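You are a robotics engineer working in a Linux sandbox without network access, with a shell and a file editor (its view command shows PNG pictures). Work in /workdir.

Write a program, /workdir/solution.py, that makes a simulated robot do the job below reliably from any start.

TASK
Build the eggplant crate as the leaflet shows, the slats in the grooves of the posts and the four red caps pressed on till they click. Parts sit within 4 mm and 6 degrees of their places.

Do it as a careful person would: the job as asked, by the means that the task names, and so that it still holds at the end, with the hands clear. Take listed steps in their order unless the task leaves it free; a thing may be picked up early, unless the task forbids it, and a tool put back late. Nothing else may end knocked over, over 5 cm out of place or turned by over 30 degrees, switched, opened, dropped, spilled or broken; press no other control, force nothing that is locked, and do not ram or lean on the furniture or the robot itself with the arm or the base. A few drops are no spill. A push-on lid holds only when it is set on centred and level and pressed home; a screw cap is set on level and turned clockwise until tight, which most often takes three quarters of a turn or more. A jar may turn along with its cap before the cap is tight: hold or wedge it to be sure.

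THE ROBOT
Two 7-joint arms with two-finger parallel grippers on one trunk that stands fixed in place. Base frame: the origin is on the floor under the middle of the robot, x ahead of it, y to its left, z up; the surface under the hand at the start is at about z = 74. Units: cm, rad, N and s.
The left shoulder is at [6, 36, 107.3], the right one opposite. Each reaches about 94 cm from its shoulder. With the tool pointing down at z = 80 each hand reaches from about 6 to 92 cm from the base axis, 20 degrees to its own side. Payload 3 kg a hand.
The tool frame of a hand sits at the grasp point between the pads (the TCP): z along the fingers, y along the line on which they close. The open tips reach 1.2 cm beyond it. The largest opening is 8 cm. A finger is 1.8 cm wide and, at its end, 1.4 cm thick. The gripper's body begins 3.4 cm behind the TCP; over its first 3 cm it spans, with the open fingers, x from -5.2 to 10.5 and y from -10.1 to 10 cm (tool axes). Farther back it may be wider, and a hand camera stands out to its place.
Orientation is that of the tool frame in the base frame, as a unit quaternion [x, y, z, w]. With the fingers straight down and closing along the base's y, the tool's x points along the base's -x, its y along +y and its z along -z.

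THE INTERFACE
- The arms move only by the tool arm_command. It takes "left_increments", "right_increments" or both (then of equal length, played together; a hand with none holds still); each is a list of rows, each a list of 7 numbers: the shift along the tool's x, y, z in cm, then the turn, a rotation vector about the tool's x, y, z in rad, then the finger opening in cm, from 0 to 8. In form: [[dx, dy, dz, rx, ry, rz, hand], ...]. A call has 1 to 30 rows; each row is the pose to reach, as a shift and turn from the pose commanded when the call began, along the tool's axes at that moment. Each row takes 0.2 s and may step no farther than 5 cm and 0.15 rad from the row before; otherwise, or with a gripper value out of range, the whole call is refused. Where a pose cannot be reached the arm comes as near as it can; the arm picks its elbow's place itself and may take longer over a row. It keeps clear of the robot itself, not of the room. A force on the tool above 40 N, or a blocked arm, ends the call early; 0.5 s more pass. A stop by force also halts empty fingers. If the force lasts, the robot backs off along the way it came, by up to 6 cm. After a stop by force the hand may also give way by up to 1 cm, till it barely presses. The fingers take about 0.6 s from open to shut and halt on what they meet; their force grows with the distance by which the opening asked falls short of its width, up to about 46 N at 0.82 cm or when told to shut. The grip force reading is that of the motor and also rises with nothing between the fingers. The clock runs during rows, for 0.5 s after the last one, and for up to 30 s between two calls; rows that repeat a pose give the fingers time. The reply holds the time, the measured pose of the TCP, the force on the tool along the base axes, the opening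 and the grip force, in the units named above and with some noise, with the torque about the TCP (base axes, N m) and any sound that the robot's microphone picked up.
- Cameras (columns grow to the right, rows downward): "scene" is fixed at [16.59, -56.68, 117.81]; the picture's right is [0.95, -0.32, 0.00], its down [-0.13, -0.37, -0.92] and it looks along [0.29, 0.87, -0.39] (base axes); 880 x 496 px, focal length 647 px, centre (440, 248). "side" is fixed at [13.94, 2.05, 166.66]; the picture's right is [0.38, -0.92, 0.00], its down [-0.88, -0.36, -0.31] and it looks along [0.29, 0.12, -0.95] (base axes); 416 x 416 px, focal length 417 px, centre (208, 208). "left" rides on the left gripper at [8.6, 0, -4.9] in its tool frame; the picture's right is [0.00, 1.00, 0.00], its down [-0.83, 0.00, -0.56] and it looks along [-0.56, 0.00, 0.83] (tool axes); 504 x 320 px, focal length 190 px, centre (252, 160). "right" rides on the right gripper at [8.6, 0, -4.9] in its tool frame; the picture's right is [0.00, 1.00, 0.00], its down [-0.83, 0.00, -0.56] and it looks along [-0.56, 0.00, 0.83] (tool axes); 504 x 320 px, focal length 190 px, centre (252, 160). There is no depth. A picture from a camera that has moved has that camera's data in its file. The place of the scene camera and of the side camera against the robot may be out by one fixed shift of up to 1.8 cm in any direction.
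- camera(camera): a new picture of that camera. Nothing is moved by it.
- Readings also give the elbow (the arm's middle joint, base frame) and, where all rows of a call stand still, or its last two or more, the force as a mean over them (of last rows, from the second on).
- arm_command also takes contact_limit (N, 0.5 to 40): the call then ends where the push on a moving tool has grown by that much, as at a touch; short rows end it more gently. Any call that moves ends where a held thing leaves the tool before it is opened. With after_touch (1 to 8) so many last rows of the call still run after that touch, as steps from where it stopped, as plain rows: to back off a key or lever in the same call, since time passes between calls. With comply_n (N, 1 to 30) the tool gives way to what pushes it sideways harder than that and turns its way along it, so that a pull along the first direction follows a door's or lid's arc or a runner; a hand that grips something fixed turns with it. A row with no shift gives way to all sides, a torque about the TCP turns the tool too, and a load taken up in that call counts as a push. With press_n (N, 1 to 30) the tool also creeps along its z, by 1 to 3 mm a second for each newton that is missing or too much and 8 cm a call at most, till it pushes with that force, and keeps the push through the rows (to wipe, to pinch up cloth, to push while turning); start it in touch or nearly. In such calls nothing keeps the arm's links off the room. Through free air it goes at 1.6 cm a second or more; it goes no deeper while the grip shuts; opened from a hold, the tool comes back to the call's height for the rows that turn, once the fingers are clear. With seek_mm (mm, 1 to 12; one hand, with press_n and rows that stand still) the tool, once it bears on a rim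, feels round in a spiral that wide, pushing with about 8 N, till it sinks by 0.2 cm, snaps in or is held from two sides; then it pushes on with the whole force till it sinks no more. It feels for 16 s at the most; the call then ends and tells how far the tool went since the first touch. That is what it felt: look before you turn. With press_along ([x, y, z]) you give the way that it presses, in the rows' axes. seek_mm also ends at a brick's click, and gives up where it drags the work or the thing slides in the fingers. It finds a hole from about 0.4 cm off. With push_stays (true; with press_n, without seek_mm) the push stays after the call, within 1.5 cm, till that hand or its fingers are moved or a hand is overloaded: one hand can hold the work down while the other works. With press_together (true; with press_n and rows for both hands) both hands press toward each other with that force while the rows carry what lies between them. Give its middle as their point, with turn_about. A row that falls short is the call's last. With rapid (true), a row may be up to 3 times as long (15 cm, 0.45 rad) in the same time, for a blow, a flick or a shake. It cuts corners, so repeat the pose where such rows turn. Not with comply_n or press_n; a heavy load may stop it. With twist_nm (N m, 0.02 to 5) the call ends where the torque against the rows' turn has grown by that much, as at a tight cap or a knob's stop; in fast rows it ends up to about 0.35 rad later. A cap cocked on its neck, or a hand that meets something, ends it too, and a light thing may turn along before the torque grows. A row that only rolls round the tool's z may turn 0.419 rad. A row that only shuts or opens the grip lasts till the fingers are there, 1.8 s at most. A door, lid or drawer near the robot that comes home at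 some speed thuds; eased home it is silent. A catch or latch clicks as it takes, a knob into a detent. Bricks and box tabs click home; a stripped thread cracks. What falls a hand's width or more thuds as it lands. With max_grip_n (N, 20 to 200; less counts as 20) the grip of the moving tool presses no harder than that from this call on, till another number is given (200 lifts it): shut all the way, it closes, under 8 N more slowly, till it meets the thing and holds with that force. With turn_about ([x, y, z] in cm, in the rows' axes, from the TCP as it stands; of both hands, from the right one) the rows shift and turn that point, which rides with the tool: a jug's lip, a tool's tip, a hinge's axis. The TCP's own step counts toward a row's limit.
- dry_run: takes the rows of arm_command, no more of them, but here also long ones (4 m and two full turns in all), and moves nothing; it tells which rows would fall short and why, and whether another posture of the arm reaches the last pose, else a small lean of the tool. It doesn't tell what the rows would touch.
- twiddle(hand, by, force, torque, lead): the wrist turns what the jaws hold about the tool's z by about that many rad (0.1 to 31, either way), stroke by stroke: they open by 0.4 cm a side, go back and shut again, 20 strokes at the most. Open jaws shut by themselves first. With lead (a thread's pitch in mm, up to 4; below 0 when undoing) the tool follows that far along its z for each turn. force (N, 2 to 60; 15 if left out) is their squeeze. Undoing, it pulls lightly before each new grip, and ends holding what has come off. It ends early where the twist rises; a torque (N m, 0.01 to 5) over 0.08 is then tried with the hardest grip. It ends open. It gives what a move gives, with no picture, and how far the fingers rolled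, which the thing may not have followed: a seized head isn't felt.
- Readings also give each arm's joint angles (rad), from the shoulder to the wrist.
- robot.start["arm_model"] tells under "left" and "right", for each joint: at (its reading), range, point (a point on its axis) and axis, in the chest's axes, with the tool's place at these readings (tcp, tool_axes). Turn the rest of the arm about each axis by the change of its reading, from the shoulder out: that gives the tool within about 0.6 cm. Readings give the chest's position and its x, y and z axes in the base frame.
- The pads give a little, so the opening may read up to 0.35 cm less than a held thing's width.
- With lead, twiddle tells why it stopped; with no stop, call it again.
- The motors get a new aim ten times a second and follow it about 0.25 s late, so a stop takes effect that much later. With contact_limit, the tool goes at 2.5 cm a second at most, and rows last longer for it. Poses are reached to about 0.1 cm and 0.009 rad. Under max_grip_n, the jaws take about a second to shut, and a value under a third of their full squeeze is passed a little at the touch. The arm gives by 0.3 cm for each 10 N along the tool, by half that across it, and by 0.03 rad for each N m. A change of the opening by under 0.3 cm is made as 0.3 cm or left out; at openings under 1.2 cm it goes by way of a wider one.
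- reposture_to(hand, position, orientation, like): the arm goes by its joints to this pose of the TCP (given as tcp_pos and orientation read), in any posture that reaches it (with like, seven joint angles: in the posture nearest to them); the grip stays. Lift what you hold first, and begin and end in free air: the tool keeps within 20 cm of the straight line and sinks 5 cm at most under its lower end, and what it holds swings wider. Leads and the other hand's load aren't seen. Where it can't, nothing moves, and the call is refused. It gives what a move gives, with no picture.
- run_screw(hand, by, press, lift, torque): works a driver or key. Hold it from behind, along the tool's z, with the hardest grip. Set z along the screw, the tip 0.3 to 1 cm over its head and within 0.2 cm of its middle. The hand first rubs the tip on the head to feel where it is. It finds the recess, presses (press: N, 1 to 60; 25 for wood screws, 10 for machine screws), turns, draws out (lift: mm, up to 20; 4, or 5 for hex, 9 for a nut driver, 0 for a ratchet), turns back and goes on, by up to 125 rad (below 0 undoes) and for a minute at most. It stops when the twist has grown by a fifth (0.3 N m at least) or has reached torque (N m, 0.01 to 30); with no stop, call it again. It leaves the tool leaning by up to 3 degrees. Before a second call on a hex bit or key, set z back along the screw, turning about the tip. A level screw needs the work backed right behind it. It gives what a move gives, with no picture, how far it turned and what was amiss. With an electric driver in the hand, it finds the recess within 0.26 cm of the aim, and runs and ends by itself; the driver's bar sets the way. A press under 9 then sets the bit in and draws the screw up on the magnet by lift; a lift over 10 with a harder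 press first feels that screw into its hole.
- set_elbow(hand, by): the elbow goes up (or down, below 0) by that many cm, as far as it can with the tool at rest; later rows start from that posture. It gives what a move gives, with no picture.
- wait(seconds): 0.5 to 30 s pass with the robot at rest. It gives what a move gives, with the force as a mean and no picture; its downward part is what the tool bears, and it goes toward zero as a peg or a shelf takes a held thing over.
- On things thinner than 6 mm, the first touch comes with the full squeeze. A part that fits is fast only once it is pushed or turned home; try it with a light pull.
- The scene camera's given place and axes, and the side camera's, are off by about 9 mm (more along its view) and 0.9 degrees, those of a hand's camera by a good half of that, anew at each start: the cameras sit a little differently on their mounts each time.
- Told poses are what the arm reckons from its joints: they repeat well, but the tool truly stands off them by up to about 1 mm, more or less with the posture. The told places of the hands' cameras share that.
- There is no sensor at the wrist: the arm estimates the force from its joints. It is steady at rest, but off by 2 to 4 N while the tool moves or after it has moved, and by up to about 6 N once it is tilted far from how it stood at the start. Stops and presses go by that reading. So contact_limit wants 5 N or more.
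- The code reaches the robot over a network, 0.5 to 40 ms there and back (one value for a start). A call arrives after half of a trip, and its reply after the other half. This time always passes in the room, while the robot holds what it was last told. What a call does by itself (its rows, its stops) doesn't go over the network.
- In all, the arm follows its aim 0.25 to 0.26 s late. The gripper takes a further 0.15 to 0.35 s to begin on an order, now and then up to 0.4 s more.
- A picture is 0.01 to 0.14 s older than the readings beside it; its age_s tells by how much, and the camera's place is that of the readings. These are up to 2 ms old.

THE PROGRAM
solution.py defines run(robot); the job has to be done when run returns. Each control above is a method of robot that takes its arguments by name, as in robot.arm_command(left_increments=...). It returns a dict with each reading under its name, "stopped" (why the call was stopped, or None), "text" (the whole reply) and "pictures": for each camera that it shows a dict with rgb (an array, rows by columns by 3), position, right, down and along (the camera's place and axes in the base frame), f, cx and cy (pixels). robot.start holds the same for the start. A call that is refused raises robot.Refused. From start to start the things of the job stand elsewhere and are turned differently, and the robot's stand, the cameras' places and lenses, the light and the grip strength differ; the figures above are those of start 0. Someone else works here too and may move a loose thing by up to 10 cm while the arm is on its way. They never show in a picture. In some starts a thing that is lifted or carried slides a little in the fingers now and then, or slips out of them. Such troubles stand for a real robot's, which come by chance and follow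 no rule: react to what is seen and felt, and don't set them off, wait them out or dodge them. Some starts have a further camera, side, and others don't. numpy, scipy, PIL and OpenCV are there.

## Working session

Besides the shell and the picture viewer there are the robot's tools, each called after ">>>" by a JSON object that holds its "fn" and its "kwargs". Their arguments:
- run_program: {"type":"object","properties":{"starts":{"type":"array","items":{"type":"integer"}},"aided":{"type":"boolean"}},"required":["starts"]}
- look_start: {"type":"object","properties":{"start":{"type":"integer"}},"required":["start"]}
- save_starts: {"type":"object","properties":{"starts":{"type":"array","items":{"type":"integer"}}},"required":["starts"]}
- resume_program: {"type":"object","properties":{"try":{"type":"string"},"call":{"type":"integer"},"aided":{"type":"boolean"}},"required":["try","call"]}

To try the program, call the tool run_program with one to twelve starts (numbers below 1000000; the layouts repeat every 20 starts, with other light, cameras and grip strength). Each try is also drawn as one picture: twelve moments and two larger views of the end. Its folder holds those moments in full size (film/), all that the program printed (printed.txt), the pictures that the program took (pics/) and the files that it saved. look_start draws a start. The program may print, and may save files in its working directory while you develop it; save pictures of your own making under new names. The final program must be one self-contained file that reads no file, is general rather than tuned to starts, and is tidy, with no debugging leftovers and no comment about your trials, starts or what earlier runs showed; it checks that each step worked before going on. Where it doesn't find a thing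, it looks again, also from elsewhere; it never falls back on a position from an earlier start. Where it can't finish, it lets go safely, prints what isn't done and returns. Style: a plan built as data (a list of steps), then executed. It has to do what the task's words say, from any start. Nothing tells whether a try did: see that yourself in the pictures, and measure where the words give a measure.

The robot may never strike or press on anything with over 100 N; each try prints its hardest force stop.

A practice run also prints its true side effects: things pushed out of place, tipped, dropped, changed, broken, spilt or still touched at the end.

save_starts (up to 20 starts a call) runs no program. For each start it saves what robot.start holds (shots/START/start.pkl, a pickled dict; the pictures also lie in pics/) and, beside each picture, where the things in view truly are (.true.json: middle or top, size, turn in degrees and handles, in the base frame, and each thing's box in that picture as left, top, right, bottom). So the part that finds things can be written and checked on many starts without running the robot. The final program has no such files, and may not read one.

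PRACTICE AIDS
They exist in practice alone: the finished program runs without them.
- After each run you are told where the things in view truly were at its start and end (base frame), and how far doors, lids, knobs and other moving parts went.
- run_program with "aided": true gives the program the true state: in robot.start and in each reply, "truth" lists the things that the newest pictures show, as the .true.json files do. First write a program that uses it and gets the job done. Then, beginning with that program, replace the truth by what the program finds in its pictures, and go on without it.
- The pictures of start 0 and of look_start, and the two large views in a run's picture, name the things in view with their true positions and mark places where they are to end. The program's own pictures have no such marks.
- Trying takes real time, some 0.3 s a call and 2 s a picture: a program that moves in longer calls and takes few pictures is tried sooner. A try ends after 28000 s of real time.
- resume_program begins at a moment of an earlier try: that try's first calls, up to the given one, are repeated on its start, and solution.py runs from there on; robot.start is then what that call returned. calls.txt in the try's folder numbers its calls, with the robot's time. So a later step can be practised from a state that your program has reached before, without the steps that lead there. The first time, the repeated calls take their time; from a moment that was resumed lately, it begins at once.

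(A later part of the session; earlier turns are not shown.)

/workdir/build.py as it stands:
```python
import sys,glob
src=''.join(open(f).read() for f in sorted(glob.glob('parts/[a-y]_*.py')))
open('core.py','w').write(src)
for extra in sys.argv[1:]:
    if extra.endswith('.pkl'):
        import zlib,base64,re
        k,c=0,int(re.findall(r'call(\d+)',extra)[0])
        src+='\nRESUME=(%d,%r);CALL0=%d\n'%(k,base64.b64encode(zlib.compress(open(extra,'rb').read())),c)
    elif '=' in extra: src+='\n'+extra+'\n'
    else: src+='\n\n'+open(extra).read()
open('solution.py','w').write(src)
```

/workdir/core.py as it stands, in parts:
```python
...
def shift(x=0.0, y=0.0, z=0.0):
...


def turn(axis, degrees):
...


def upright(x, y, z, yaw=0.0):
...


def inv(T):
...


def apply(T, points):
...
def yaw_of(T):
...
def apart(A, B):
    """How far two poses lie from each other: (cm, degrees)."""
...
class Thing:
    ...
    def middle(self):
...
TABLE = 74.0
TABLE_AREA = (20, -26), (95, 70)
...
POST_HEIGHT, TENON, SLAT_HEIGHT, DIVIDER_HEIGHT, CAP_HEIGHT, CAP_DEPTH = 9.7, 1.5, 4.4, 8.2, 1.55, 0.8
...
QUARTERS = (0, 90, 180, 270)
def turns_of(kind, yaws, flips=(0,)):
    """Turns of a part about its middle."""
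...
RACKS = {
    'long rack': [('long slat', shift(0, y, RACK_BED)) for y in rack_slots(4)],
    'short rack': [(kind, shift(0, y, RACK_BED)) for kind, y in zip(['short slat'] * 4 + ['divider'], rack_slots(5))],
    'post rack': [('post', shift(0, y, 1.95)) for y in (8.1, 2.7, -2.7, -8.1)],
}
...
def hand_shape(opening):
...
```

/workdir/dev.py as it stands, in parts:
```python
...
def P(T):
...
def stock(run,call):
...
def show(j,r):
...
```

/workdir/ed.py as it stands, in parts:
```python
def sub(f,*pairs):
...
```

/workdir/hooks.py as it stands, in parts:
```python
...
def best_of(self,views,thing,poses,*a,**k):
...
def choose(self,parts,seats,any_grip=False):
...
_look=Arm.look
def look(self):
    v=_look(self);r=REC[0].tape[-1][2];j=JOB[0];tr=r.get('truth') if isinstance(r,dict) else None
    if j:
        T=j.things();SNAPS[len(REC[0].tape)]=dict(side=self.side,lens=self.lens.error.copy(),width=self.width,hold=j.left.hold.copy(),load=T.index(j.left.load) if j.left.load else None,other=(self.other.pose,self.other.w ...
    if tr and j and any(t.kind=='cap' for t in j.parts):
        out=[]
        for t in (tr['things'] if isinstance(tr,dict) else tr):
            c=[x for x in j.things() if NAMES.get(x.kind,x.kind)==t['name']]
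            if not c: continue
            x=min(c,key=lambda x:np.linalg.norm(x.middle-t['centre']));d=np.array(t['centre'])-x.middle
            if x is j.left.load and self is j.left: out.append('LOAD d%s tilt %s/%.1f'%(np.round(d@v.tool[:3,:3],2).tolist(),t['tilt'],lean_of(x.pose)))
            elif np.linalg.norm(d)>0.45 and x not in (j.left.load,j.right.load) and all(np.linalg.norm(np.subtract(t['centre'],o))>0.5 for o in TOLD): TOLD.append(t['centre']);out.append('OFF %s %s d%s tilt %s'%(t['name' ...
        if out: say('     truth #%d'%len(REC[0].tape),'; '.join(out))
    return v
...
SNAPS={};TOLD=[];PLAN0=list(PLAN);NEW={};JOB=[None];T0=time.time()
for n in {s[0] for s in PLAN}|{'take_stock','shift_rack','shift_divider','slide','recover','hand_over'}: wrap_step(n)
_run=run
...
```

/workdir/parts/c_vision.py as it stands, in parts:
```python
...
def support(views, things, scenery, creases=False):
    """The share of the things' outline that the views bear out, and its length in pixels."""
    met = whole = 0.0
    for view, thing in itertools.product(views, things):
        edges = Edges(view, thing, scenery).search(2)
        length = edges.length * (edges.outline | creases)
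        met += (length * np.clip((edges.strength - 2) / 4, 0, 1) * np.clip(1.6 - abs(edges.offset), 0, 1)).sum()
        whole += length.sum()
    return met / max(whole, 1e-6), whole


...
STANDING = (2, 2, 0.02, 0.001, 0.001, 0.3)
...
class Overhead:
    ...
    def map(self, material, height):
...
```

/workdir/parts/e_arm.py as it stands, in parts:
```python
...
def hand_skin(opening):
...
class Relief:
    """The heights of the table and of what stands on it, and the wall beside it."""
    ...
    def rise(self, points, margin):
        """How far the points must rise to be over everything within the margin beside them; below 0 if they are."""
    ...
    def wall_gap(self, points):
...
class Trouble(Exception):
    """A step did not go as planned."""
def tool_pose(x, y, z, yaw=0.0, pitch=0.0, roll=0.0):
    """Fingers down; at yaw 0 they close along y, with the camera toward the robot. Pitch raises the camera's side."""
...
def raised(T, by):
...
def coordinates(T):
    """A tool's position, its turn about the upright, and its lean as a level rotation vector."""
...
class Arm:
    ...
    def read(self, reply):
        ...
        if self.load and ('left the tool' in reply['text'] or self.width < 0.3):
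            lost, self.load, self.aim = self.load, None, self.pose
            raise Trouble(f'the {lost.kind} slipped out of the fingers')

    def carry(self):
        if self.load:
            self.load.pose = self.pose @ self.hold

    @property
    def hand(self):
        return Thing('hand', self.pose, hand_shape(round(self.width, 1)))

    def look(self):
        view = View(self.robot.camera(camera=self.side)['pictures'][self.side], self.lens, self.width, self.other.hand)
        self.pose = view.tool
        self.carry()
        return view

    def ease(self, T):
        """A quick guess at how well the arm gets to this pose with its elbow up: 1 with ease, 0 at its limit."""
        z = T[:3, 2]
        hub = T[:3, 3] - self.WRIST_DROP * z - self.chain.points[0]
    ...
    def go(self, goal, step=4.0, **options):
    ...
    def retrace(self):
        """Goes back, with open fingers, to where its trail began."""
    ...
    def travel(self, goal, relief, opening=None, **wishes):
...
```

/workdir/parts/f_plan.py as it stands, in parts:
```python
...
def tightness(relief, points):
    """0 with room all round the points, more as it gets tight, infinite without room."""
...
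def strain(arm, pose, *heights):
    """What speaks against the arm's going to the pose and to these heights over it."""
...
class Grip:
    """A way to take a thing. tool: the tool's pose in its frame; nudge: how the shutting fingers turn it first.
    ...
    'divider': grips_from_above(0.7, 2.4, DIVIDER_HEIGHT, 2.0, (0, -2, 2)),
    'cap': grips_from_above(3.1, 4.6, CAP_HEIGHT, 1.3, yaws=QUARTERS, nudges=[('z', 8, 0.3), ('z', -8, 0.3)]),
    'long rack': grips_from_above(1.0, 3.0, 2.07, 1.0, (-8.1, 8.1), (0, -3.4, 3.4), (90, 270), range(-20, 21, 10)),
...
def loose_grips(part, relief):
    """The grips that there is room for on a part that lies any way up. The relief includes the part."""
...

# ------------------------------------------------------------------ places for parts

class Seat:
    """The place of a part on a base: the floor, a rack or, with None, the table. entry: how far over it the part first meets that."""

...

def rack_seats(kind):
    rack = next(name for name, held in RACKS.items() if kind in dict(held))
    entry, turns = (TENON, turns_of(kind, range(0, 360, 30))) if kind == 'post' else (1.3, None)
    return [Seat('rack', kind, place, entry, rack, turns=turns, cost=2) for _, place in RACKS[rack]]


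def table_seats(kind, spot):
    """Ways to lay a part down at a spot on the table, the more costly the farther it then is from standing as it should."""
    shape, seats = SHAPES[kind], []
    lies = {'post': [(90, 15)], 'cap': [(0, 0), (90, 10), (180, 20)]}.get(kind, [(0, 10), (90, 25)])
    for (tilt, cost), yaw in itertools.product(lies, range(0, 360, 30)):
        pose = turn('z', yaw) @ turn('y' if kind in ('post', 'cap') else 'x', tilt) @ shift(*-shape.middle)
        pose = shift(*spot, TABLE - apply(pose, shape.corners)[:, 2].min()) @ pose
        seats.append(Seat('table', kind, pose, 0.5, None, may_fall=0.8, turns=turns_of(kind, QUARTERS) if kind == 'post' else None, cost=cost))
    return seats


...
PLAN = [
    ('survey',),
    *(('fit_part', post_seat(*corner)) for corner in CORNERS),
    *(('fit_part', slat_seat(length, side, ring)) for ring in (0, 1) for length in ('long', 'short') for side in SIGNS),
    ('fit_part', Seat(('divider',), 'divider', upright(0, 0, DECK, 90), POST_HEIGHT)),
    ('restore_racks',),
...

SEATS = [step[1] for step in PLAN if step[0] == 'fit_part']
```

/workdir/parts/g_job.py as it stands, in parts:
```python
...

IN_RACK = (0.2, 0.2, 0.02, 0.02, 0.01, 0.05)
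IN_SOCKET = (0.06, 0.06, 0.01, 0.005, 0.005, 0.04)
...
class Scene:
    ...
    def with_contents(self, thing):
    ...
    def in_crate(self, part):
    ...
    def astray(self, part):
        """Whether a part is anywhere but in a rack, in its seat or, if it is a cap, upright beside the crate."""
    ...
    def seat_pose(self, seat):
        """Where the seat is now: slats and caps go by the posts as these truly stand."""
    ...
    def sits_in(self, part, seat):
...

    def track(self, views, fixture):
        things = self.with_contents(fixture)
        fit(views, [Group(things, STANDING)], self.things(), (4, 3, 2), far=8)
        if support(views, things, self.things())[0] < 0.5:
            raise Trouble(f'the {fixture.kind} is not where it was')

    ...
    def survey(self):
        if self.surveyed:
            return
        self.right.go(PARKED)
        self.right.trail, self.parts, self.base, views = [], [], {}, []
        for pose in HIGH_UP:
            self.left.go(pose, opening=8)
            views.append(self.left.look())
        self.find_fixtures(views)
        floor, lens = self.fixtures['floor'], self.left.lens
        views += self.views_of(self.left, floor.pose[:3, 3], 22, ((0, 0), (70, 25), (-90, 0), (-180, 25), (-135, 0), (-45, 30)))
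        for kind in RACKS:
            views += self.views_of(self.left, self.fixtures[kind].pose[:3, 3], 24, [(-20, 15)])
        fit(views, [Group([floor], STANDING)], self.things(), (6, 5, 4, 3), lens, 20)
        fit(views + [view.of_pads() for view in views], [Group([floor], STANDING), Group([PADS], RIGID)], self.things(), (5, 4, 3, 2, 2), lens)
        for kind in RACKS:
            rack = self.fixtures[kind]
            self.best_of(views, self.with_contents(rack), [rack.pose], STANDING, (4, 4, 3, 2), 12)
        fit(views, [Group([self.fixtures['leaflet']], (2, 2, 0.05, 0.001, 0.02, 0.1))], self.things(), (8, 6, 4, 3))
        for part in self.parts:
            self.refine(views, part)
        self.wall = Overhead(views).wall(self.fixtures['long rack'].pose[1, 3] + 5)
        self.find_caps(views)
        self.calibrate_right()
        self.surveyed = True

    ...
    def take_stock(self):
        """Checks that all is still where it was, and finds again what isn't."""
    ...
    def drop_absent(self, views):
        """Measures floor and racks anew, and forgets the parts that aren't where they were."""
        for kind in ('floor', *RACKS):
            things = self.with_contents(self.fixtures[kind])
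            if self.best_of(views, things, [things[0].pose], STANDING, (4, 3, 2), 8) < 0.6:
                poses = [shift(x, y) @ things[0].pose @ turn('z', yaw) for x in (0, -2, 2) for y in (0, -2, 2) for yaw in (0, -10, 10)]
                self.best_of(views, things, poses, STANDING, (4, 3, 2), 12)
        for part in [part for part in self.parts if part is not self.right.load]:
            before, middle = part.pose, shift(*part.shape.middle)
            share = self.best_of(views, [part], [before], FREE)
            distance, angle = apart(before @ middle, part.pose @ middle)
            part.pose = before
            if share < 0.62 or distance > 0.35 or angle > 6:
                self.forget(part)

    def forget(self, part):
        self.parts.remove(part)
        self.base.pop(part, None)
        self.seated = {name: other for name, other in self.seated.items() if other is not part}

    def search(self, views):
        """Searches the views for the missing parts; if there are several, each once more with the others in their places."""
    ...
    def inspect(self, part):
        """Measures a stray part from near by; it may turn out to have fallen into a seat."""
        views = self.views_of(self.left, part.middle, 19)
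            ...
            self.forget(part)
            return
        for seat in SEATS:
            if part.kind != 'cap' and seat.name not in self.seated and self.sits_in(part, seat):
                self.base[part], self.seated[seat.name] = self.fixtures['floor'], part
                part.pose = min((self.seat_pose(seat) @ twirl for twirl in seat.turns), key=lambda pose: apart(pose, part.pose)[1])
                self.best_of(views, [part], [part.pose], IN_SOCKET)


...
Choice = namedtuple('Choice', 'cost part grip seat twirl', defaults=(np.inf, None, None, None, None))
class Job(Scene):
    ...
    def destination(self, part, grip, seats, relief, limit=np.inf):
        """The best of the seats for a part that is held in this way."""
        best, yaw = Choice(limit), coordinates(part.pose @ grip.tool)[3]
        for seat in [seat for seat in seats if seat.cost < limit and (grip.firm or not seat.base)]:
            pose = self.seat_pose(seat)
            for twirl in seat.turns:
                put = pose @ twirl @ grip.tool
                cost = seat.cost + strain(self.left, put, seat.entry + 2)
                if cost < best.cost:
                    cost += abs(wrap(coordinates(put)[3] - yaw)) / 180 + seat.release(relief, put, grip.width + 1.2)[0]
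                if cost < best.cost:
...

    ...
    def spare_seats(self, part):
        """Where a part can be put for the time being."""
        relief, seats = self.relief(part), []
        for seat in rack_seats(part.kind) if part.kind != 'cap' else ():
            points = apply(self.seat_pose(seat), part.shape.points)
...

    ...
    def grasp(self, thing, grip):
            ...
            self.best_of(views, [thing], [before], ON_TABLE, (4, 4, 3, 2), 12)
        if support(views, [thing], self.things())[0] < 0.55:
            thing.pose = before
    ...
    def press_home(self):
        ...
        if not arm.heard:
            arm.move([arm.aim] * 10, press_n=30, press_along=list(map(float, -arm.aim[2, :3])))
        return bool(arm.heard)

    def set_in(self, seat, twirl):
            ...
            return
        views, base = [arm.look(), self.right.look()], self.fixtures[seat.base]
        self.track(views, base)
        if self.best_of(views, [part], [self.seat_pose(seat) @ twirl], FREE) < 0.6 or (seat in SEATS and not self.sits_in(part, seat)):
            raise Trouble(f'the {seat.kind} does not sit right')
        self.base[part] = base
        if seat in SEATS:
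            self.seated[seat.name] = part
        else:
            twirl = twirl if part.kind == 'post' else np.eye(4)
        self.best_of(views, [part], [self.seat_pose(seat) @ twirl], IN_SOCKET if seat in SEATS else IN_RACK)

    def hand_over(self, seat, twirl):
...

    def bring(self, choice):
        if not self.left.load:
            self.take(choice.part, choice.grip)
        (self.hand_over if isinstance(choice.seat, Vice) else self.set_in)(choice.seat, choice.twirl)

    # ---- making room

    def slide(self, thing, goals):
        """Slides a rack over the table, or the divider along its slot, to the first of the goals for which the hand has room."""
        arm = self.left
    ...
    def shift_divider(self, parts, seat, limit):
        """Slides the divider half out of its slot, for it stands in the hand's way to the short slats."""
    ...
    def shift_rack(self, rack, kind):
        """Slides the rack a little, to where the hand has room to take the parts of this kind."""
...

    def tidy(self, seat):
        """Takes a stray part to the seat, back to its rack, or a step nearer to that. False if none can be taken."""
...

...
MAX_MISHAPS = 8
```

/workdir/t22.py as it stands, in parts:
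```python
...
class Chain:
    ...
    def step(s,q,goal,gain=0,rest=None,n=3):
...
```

```bash
cd /workdir && python - <<'E'
from ed import sub
sub('parts/c_vision.py',("""        length = edges.length * (edges.outline | creases)
""","""        sharp = (thing.shape.face_a * thing.shape.face_b).sum(1)[edges.index] < 0.8
        length = edges.length * (edges.outline | (sharp & creases))
"""))
sub('parts/f_plan.py',
("yaws=QUARTERS, nudges=[('z', 8, 0.3), ('z', -8, 0.3)]),","yaws=QUARTERS, pitches=range(-30, 46, 5), nudges=[('z', 8, 0.3), ('z', -8, 0.3)]),"),
("""

# ------------------------------------------------------------------ places for parts
""","""

def touches(part, alone):
    \"\"\"Tool poses that set the fingertips on top of a part, the best first. alone: the part's own relief.\"\"\"
    long_way = np.eye(3)[np.ptp(part.shape.corners, axis=0).argmax()] * (part.shape.radius - 2.6)
    for pitch, along, yaw in itertools.product((0, 20, -20, 40), (0, -0.8, 0.8), range(0, 360, 30)):
        spot = apply(part.pose, part.shape.middle + along * long_way) * (1, 1, 0)
        yield tool_pose(*spot[:2], alone.rise(spot[None], 1.5), yaw_of(part.pose) + yaw, pitch) @ shift(0.9 * np.sign(pitch), 0, -1.2)


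def shortest_way(passable, arrived, step=1.5, most=24):
    \"\"\"The fewest level shifts, each a step from the last, that lead over passable ones to one that has arrived.\"\"\"
    ways = {(0, 0): []}
    queue = [(0, 0)]
    for cell in queue:
        if len(ways[cell]) > 1 and arrived(*np.multiply(cell, step)):
            return ways[cell]
        for move in sorted(itertools.product((-1, 0, 1), repeat=2), key=lambda move: np.hypot(*move)):
            near = cell[0] + move[0], cell[1] + move[1]
            if near not in ways and len(ways[cell]) < most:
                ways[near] = ways[cell] + [shift(*np.multiply(near, step))]
                queue += [near] * bool(passable(*np.multiply(near, step)))
    return None


# ------------------------------------------------------------------ places for parts
"""),
("""def rack_seats(kind):
    rack = next(name for name, held in RACKS.items() if kind in dict(held))
    entry, turns = (TENON, turns_of(kind, range(0, 360, 30))) if kind == 'post' else (1.3, None)
    return [Seat('rack', kind, place, entry, rack, turns=turns, cost=2) for _, place in RACKS[rack]]
""","""def rack_seats(kind):
    entry, turns = (TENON, turns_of(kind, range(0, 360, 30))) if kind == 'post' else (1.3, None)
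    return [Seat('rack', kind, place, entry, rack, turns=turns, cost=2)
            for rack, held in RACKS.items() if kind in dict(held) for _, place in held]
"""),
("[(0, 0), (90, 10), (180, 20)]","[(0, 0), (90, 10), (180, 25)]"),
("SEATS = [step[1] for step in PLAN if step[0] == 'fit_part']\n","SEATS = [step[1] for step in PLAN if step[0] == 'fit_part']\nMAX_MISHAPS = 10\n"))
sub('parts/g_job.py',
("IN_RACK = (0.2, 0.2, 0.02, 0.02, 0.01, 0.05)","IN_RACK = (0.2, 0.2, 0.03, 0.02, 0.02, 0.05)"),
("""    def track(self, views, fixture):
""","""    def locate(self, views, fixture):
        \"\"\"Measures the floor or a rack with what stands in it, and tries round about if it isn't where it was thought to be.\"\"\"
        things, pose = self.with_contents(fixture), fixture.pose
        if self.best_of(views, things, [pose], STANDING, (4, 4, 3, 2), 8) < 0.68:
            poses = [shift(x, y) @ pose @ turn('z', yaw) for x in (0, -1.5, 1.5) for y in (0, -1.5, 1.5) for yaw in (0, -8, 8)]
            self.best_of(views, things, [fixture.pose] + poses, STANDING, (4, 3, 2), 12)

    def track(self, views, fixture):
"""),
("""            rack = self.fixtures[kind]
            self.best_of(views, self.with_contents(rack), [rack.pose], STANDING, (4, 4, 3, 2), 12)
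""","""            self.locate(views, self.fixtures[kind])
"""),
("""            things = self.with_contents(self.fixtures[kind])
            if self.best_of(views, things, [things[0].pose], STANDING, (4, 3, 2), 8) < 0.6:
                poses = [shift(x, y) @ things[0].pose @ turn('z', yaw) for x in (0, -2, 2) for y in (0, -2, 2) for yaw in (0, -10, 10)]
                self.best_of(views, things, poses, STANDING, (4, 3, 2), 12)
""","""            self.locate(views, self.fixtures[kind])
"""),
("""    def forget(self, part):
        self.parts.remove(part)
        self.base.pop(part, None)
        self.seated = {name: other for name, other in self.seated.items() if other is not part}
""","""    def note_seated(self, views, part, seat):
        self.base[part], in_crate = self.fixtures[seat.base], seat in SEATS
        if in_crate:
            self.seated[seat.name] = part
        pose = self.seat_pose(seat)
        if part.kind == 'post' and not in_crate:
            pose = upright(*pose[:3, 3], yaw_of(part.pose))
        self.best_of(views, [part], [pose], IN_SOCKET if in_crate else IN_RACK)

    def note_loose(self, part):
        self.base.pop(part, None)
        self.seated = {name: other for name, other in self.seated.items() if other is not part}

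    def forget(self, part):
        self.parts.remove(part)
        self.note_loose(part)
"""),
("""        for seat in SEATS:
            if part.kind != 'cap' and seat.name not in self.seated and self.sits_in(part, seat):
                self.base[part], self.seated[seat.name] = self.fixtures['floor'], part
                part.pose = min((self.seat_pose(seat) @ twirl for twirl in seat.turns), key=lambda pose: apart(pose, part.pose)[1])
                self.best_of(views, [part], [part.pose], IN_SOCKET)
""","""        for seat in SEATS + rack_seats(part.kind):
            if part.kind != 'cap' and seat.name not in self.seated and self.sits_in(part, seat):
                self.note_seated(views, part, seat)
"""),
("""        best, yaw = Choice(limit), coordinates(part.pose @ grip.tool)[3]
        for seat in [seat for seat in seats if seat.cost < limit and (grip.firm or not seat.base)]:
            pose = self.seat_pose(seat)
            for twirl in seat.turns:
                put = pose @ twirl @ grip.tool
                cost = seat.cost + strain(self.left, put, seat.entry + 2)
                if cost < best.cost:
""","""        best, yaw, corners = Choice(limit), coordinates(part.pose @ grip.tool)[3], hand_shape(round(grip.width + 1.2, 1)).corners
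        for seat in [seat for seat in seats if seat.cost < limit and (grip.firm or not seat.base)]:
            pose = self.seat_pose(seat)
            for twirl in seat.turns:
                put = pose @ twirl @ grip.tool
                possible = seat.cost < best.cost and (corners @ put[2, :3]).min() + put[2, 3] + seat.may_fall > TABLE + 0.2
                cost = seat.cost + strain(self.left, put, seat.entry + 2) if possible else np.inf
                if cost < best.cost:
"""),
("for seat in rack_seats(part.kind) if part.kind != 'cap' else ():","for seat in rack_seats(part.kind):"),
("if support(views, [thing], self.things())[0] < 0.55:","if support(views, [thing], self.things())[0] < 0.48:"),
("""        self.base.pop(part, None)
        self.seated = {name: other for name, other in self.seated.items() if other is not part}
        if self.right.load:
""","""        self.note_loose(part)
        if self.right.load:
"""),
("""        self.base[part] = base
        if seat in SEATS:
            self.seated[seat.name] = part
        else:
            twirl = twirl if part.kind == 'post' else np.eye(4)
        self.best_of(views, [part], [self.seat_pose(seat) @ twirl], IN_SOCKET if seat in SEATS else IN_RACK)
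""","""        self.note_seated(views, part, seat)
"""),
("""        views, base = [arm.look(), self.right.look()], self.fixtures[seat.base]
        self.track(views, base)
""","""        views = [arm.look(), self.right.look()]
        self.track(views, self.fixtures[seat.base])
"""))
s=open('parts/g_job.py').read()
a=s.index("    def tidy(self, seat):");
s=s[:a]+'''    def drag(self, part):
        """Drags a part over the table under the fingertips, to where there is room to take it."""
        arm, relief, alone = self.left, self.relief(part), Relief([part], self.wall)
        points, hand = apply(part.pose, part.shape.points), hand_skin(1.2)
        takes = [(part.pose @ grip.approach, grip.opening) for grip in loose_grips(part, alone) if grip.firm][:40:3]

        @lru_cache(maxsize=None)
        def clear(x, y):
            there = points + (x, y, 0)
            on_table = there[:, 0].mean() > 28 and there[:, 1].min() > TABLE_AREA[0][1] and relief.wall_gap(there) > 0
            return on_table and relief.rise(there, 0.5 if np.hypot(x, y) > 3 else 0) < 0.25

        @lru_cache(maxsize=None)
        def roomy(x, y):
            return any(arm.ease(shift(x, y) @ take) > 0.6 and tightness(relief, apply(shift(x, y) @ take, hand_skin(opening + 1))) == 0
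                       for take, opening in takes)

        for touch in touches(part, alone) if shortest_way(clear, roomy) else ():
            def passable(x, y):
                return clear(x, y) and strain(arm, shift(x, y) @ touch, 6) + tightness(relief, apply(shift(x, y) @ touch, hand)) < np.inf
            free = strain(arm, touch, 7, 14) + tightness(relief, apply(touch, hand)) < np.inf
            way = free and shortest_way(passable, roomy)
            if way:
                arm.travel(raised(touch, 3), self.relief(), 1.2, onward=3)
                if not arm.go(raised(touch, -1.5), 0.4, contact_limit=7):
                    arm.move([T @ arm.aim for T in way], press_n=10, press_along=arm.downward)
                    part.pose = shift(*(arm.pose - touch)[:2, 3]) @ part.pose
                self.take_stock()
                return True
        return False

    def unbuild(self, stray):
        """Takes one of the parts of the crate that bar the hand's way to a stray part back to its rack."""
        def within_reach(without):
            return any(strain(self.left, stray.pose @ grip.approach, 7, 14) < np.inf for grip in loose_grips(stray, self.relief(*without)))

        capped = [('post', *name[1:]) for name in self.seated if name[0] == 'cap']
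        slatted = [post for seat in SEATS if seat.name in self.seated for post in seat.posts]
        removable = [self.seated[seat.name] for seat in SEATS if seat.name in self.seated and not set(seat.posts) & set(capped)
                     and not (seat.name in slatted and capped)]
        if within_reach([]) or not within_reach(removable):
            return False
        for part in list(removable):
            others = [other for other in removable if other is not part]
            removable = others if within_reach(others) else removable
        held = [seat for seat in SEATS if self.seated.get(seat.name) in removable][-1]
        upon = [seat for seat in SEATS if seat.name in self.seated and (held.name in seat.posts or held.posts and seat.posts == held.posts)]
        part = self.seated[([held] + upon)[-1].name]
        return self.bring(self.choose([part], [seat for seat in self.spare_seats(part) if seat.base]))

    # ---- the steps

    def fetch(self, parts, seat):
        """Takes one of some awkwardly placed parts to the seat, back to its rack, or a step nearer to that."""
        return any(self.bring(self.choose([part], [seat] * (part.kind == seat.kind) + self.spare_seats(part), any_grip=True))
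                   for part in parts) or any(self.drag(part) for part in parts if part not in self.base)

    def advance(self, seat):
        """Does one thing toward filling the seat: first of all it sees to the stray parts. False if nothing can be done."""
        strays = sorted(filter(self.astray, self.parts), key=lambda part: -part.middle[2])
        if self.fetch(strays, seat) or any(self.unbuild(part) for part in strays):
            return True
        if any(self.in_crate(part) for part in strays):
            return False
        parts = [part for part in self.parts if part.kind == seat.kind and part not in self.seated.values() and not self.astray(part)]
        choice = self.choose(parts, [seat])
        if choice.cost > 7 and parts and seat.kind.endswith('slat'):
            if self.shift_divider(parts, seat, choice.cost) or self.shift_rack(self.base[parts[0]], seat.kind):
                return True
        return self.bring(choice) or self.fetch(parts, seat)

    def fit_part(self, seat):
        """Fills the seat, and before it any earlier one that has been emptied again."""
        for _ in range(25):
            empty = [other for other in SEATS[:SEATS.index(seat) + 1] if other.name not in self.seated]
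            if not empty:
                return
            if not self.advance(empty[0]):
                break
        raise Trouble(f'no {empty[0].kind} can be brought to its place')

    def restore_racks(self):
        for rack, home in self.homes.items():
            distance, angle = apart(rack.pose, home)
            if distance > 2.5 or angle > 15:
                self.slide(rack, [home])

    def clear_hands(self):
        self.right.retrace()
        self.left.travel(tool_pose(42, 25, 106), self.relief(), 8)

    def recover(self):
        """After a mishap: puts down what the left hand still holds, and looks at everything again."""
        arm, part = self.left, self.left.load
        if part:
            arm.go(raised(arm.aim, 3), 1.0)
            self.right.retrace()
            grip = Grip(inv(arm.hold), np.eye(4), arm.width, arm.width + 1.2, 0, self.firm)
            seats = [seat for seat in self.spare_seats(part) if not (self.firm and isinstance(seat, Vice))]
            if not self.bring(self.destination(part, grip, seats, self.relief())):
                raise Trouble(f'there is no place to put the {part.kind}')
        if self.surveyed:
            self.take_stock()

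    def give_up(self):
        """Sets down what the hands hold where they are, and tells what isn't done."""
        for arm in (self.left, self.right):
            with suppress(Trouble):
                if arm.load:
                    arm.go(raised(arm.aim, TABLE - arm.aim[2, 3]), 0.5, contact_limit=7)
                    arm.load = None
                    arm.grip(min(arm.width + 1.2, 8))
                    arm.go(raised(arm.aim, 12), 1.5)
        with suppress(Trouble):
            self.clear_hands()
        print('Not done:', ', '.join(seat.kind for seat in SEATS if seat.name not in self.seated) or 'clearing the hands')


def run(robot):
    job = Job(robot)
    for mishaps in range(MAX_MISHAPS):
        try:
            if mishaps:
                job.recover()
            for name, *arguments in PLAN:
                getattr(job, name)(*arguments)
            return
        except (Trouble, robot.Refused) as trouble:
            print('Mishap:', trouble)
    job.give_up()
'''
open('parts/g_job.py','w').write(s)
sub('parts/g_job.py',("""    def bring(self, choice):
        if not self.left.load:
            self.take(choice.part, choice.grip)
        (self.hand_over if isinstance(choice.seat, Vice) else self.set_in)(choice.seat, choice.twirl)
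""","""    def bring(self, choice):
        \"\"\"Carries out a choice. False if there is none.\"\"\"
        if not choice.part:
            return False
        if not self.left.load:
            self.take(choice.part, choice.grip)
        (self.hand_over if isinstance(choice.seat, Vice) else self.set_in)(choice.seat, choice.twirl)
        return True
"""),
("press_along=list(map(float, -arm.aim[2, :3])))","press_along=arm.downward)"))
sub('parts/e_arm.py',("""    def look(self):
""","""    @property
    def downward(self):
        return (-self.aim[2, :3]).tolist()

    def look(self):
"""))
sub('hooks.py',("{'take_stock','shift_rack',","{'take_stock','drag','unbuild','shift_rack',"))
E
python build.py hooks.py; cat > t32.py <<'E'
from dev import *
j=stock('017_start14',573);c=[p for p in j.parts if j.astray(p)][0];print(P(c.pose))
S=j.spare_seats(c)
t=time.time();print(show(j,j.choose([c],S,True)),'%.1f'%(time.time()-t))
E
python t32.py 2>&1 | tail -30
```

```text
(50.24 -6.21 75.65|-77.8 -1.2 -178.4)
16.8 table 10 w3.1 firm [50, -6, 76, -86, 50, 4] [35, 1, 76, -90, -39, 0] 6.6
```

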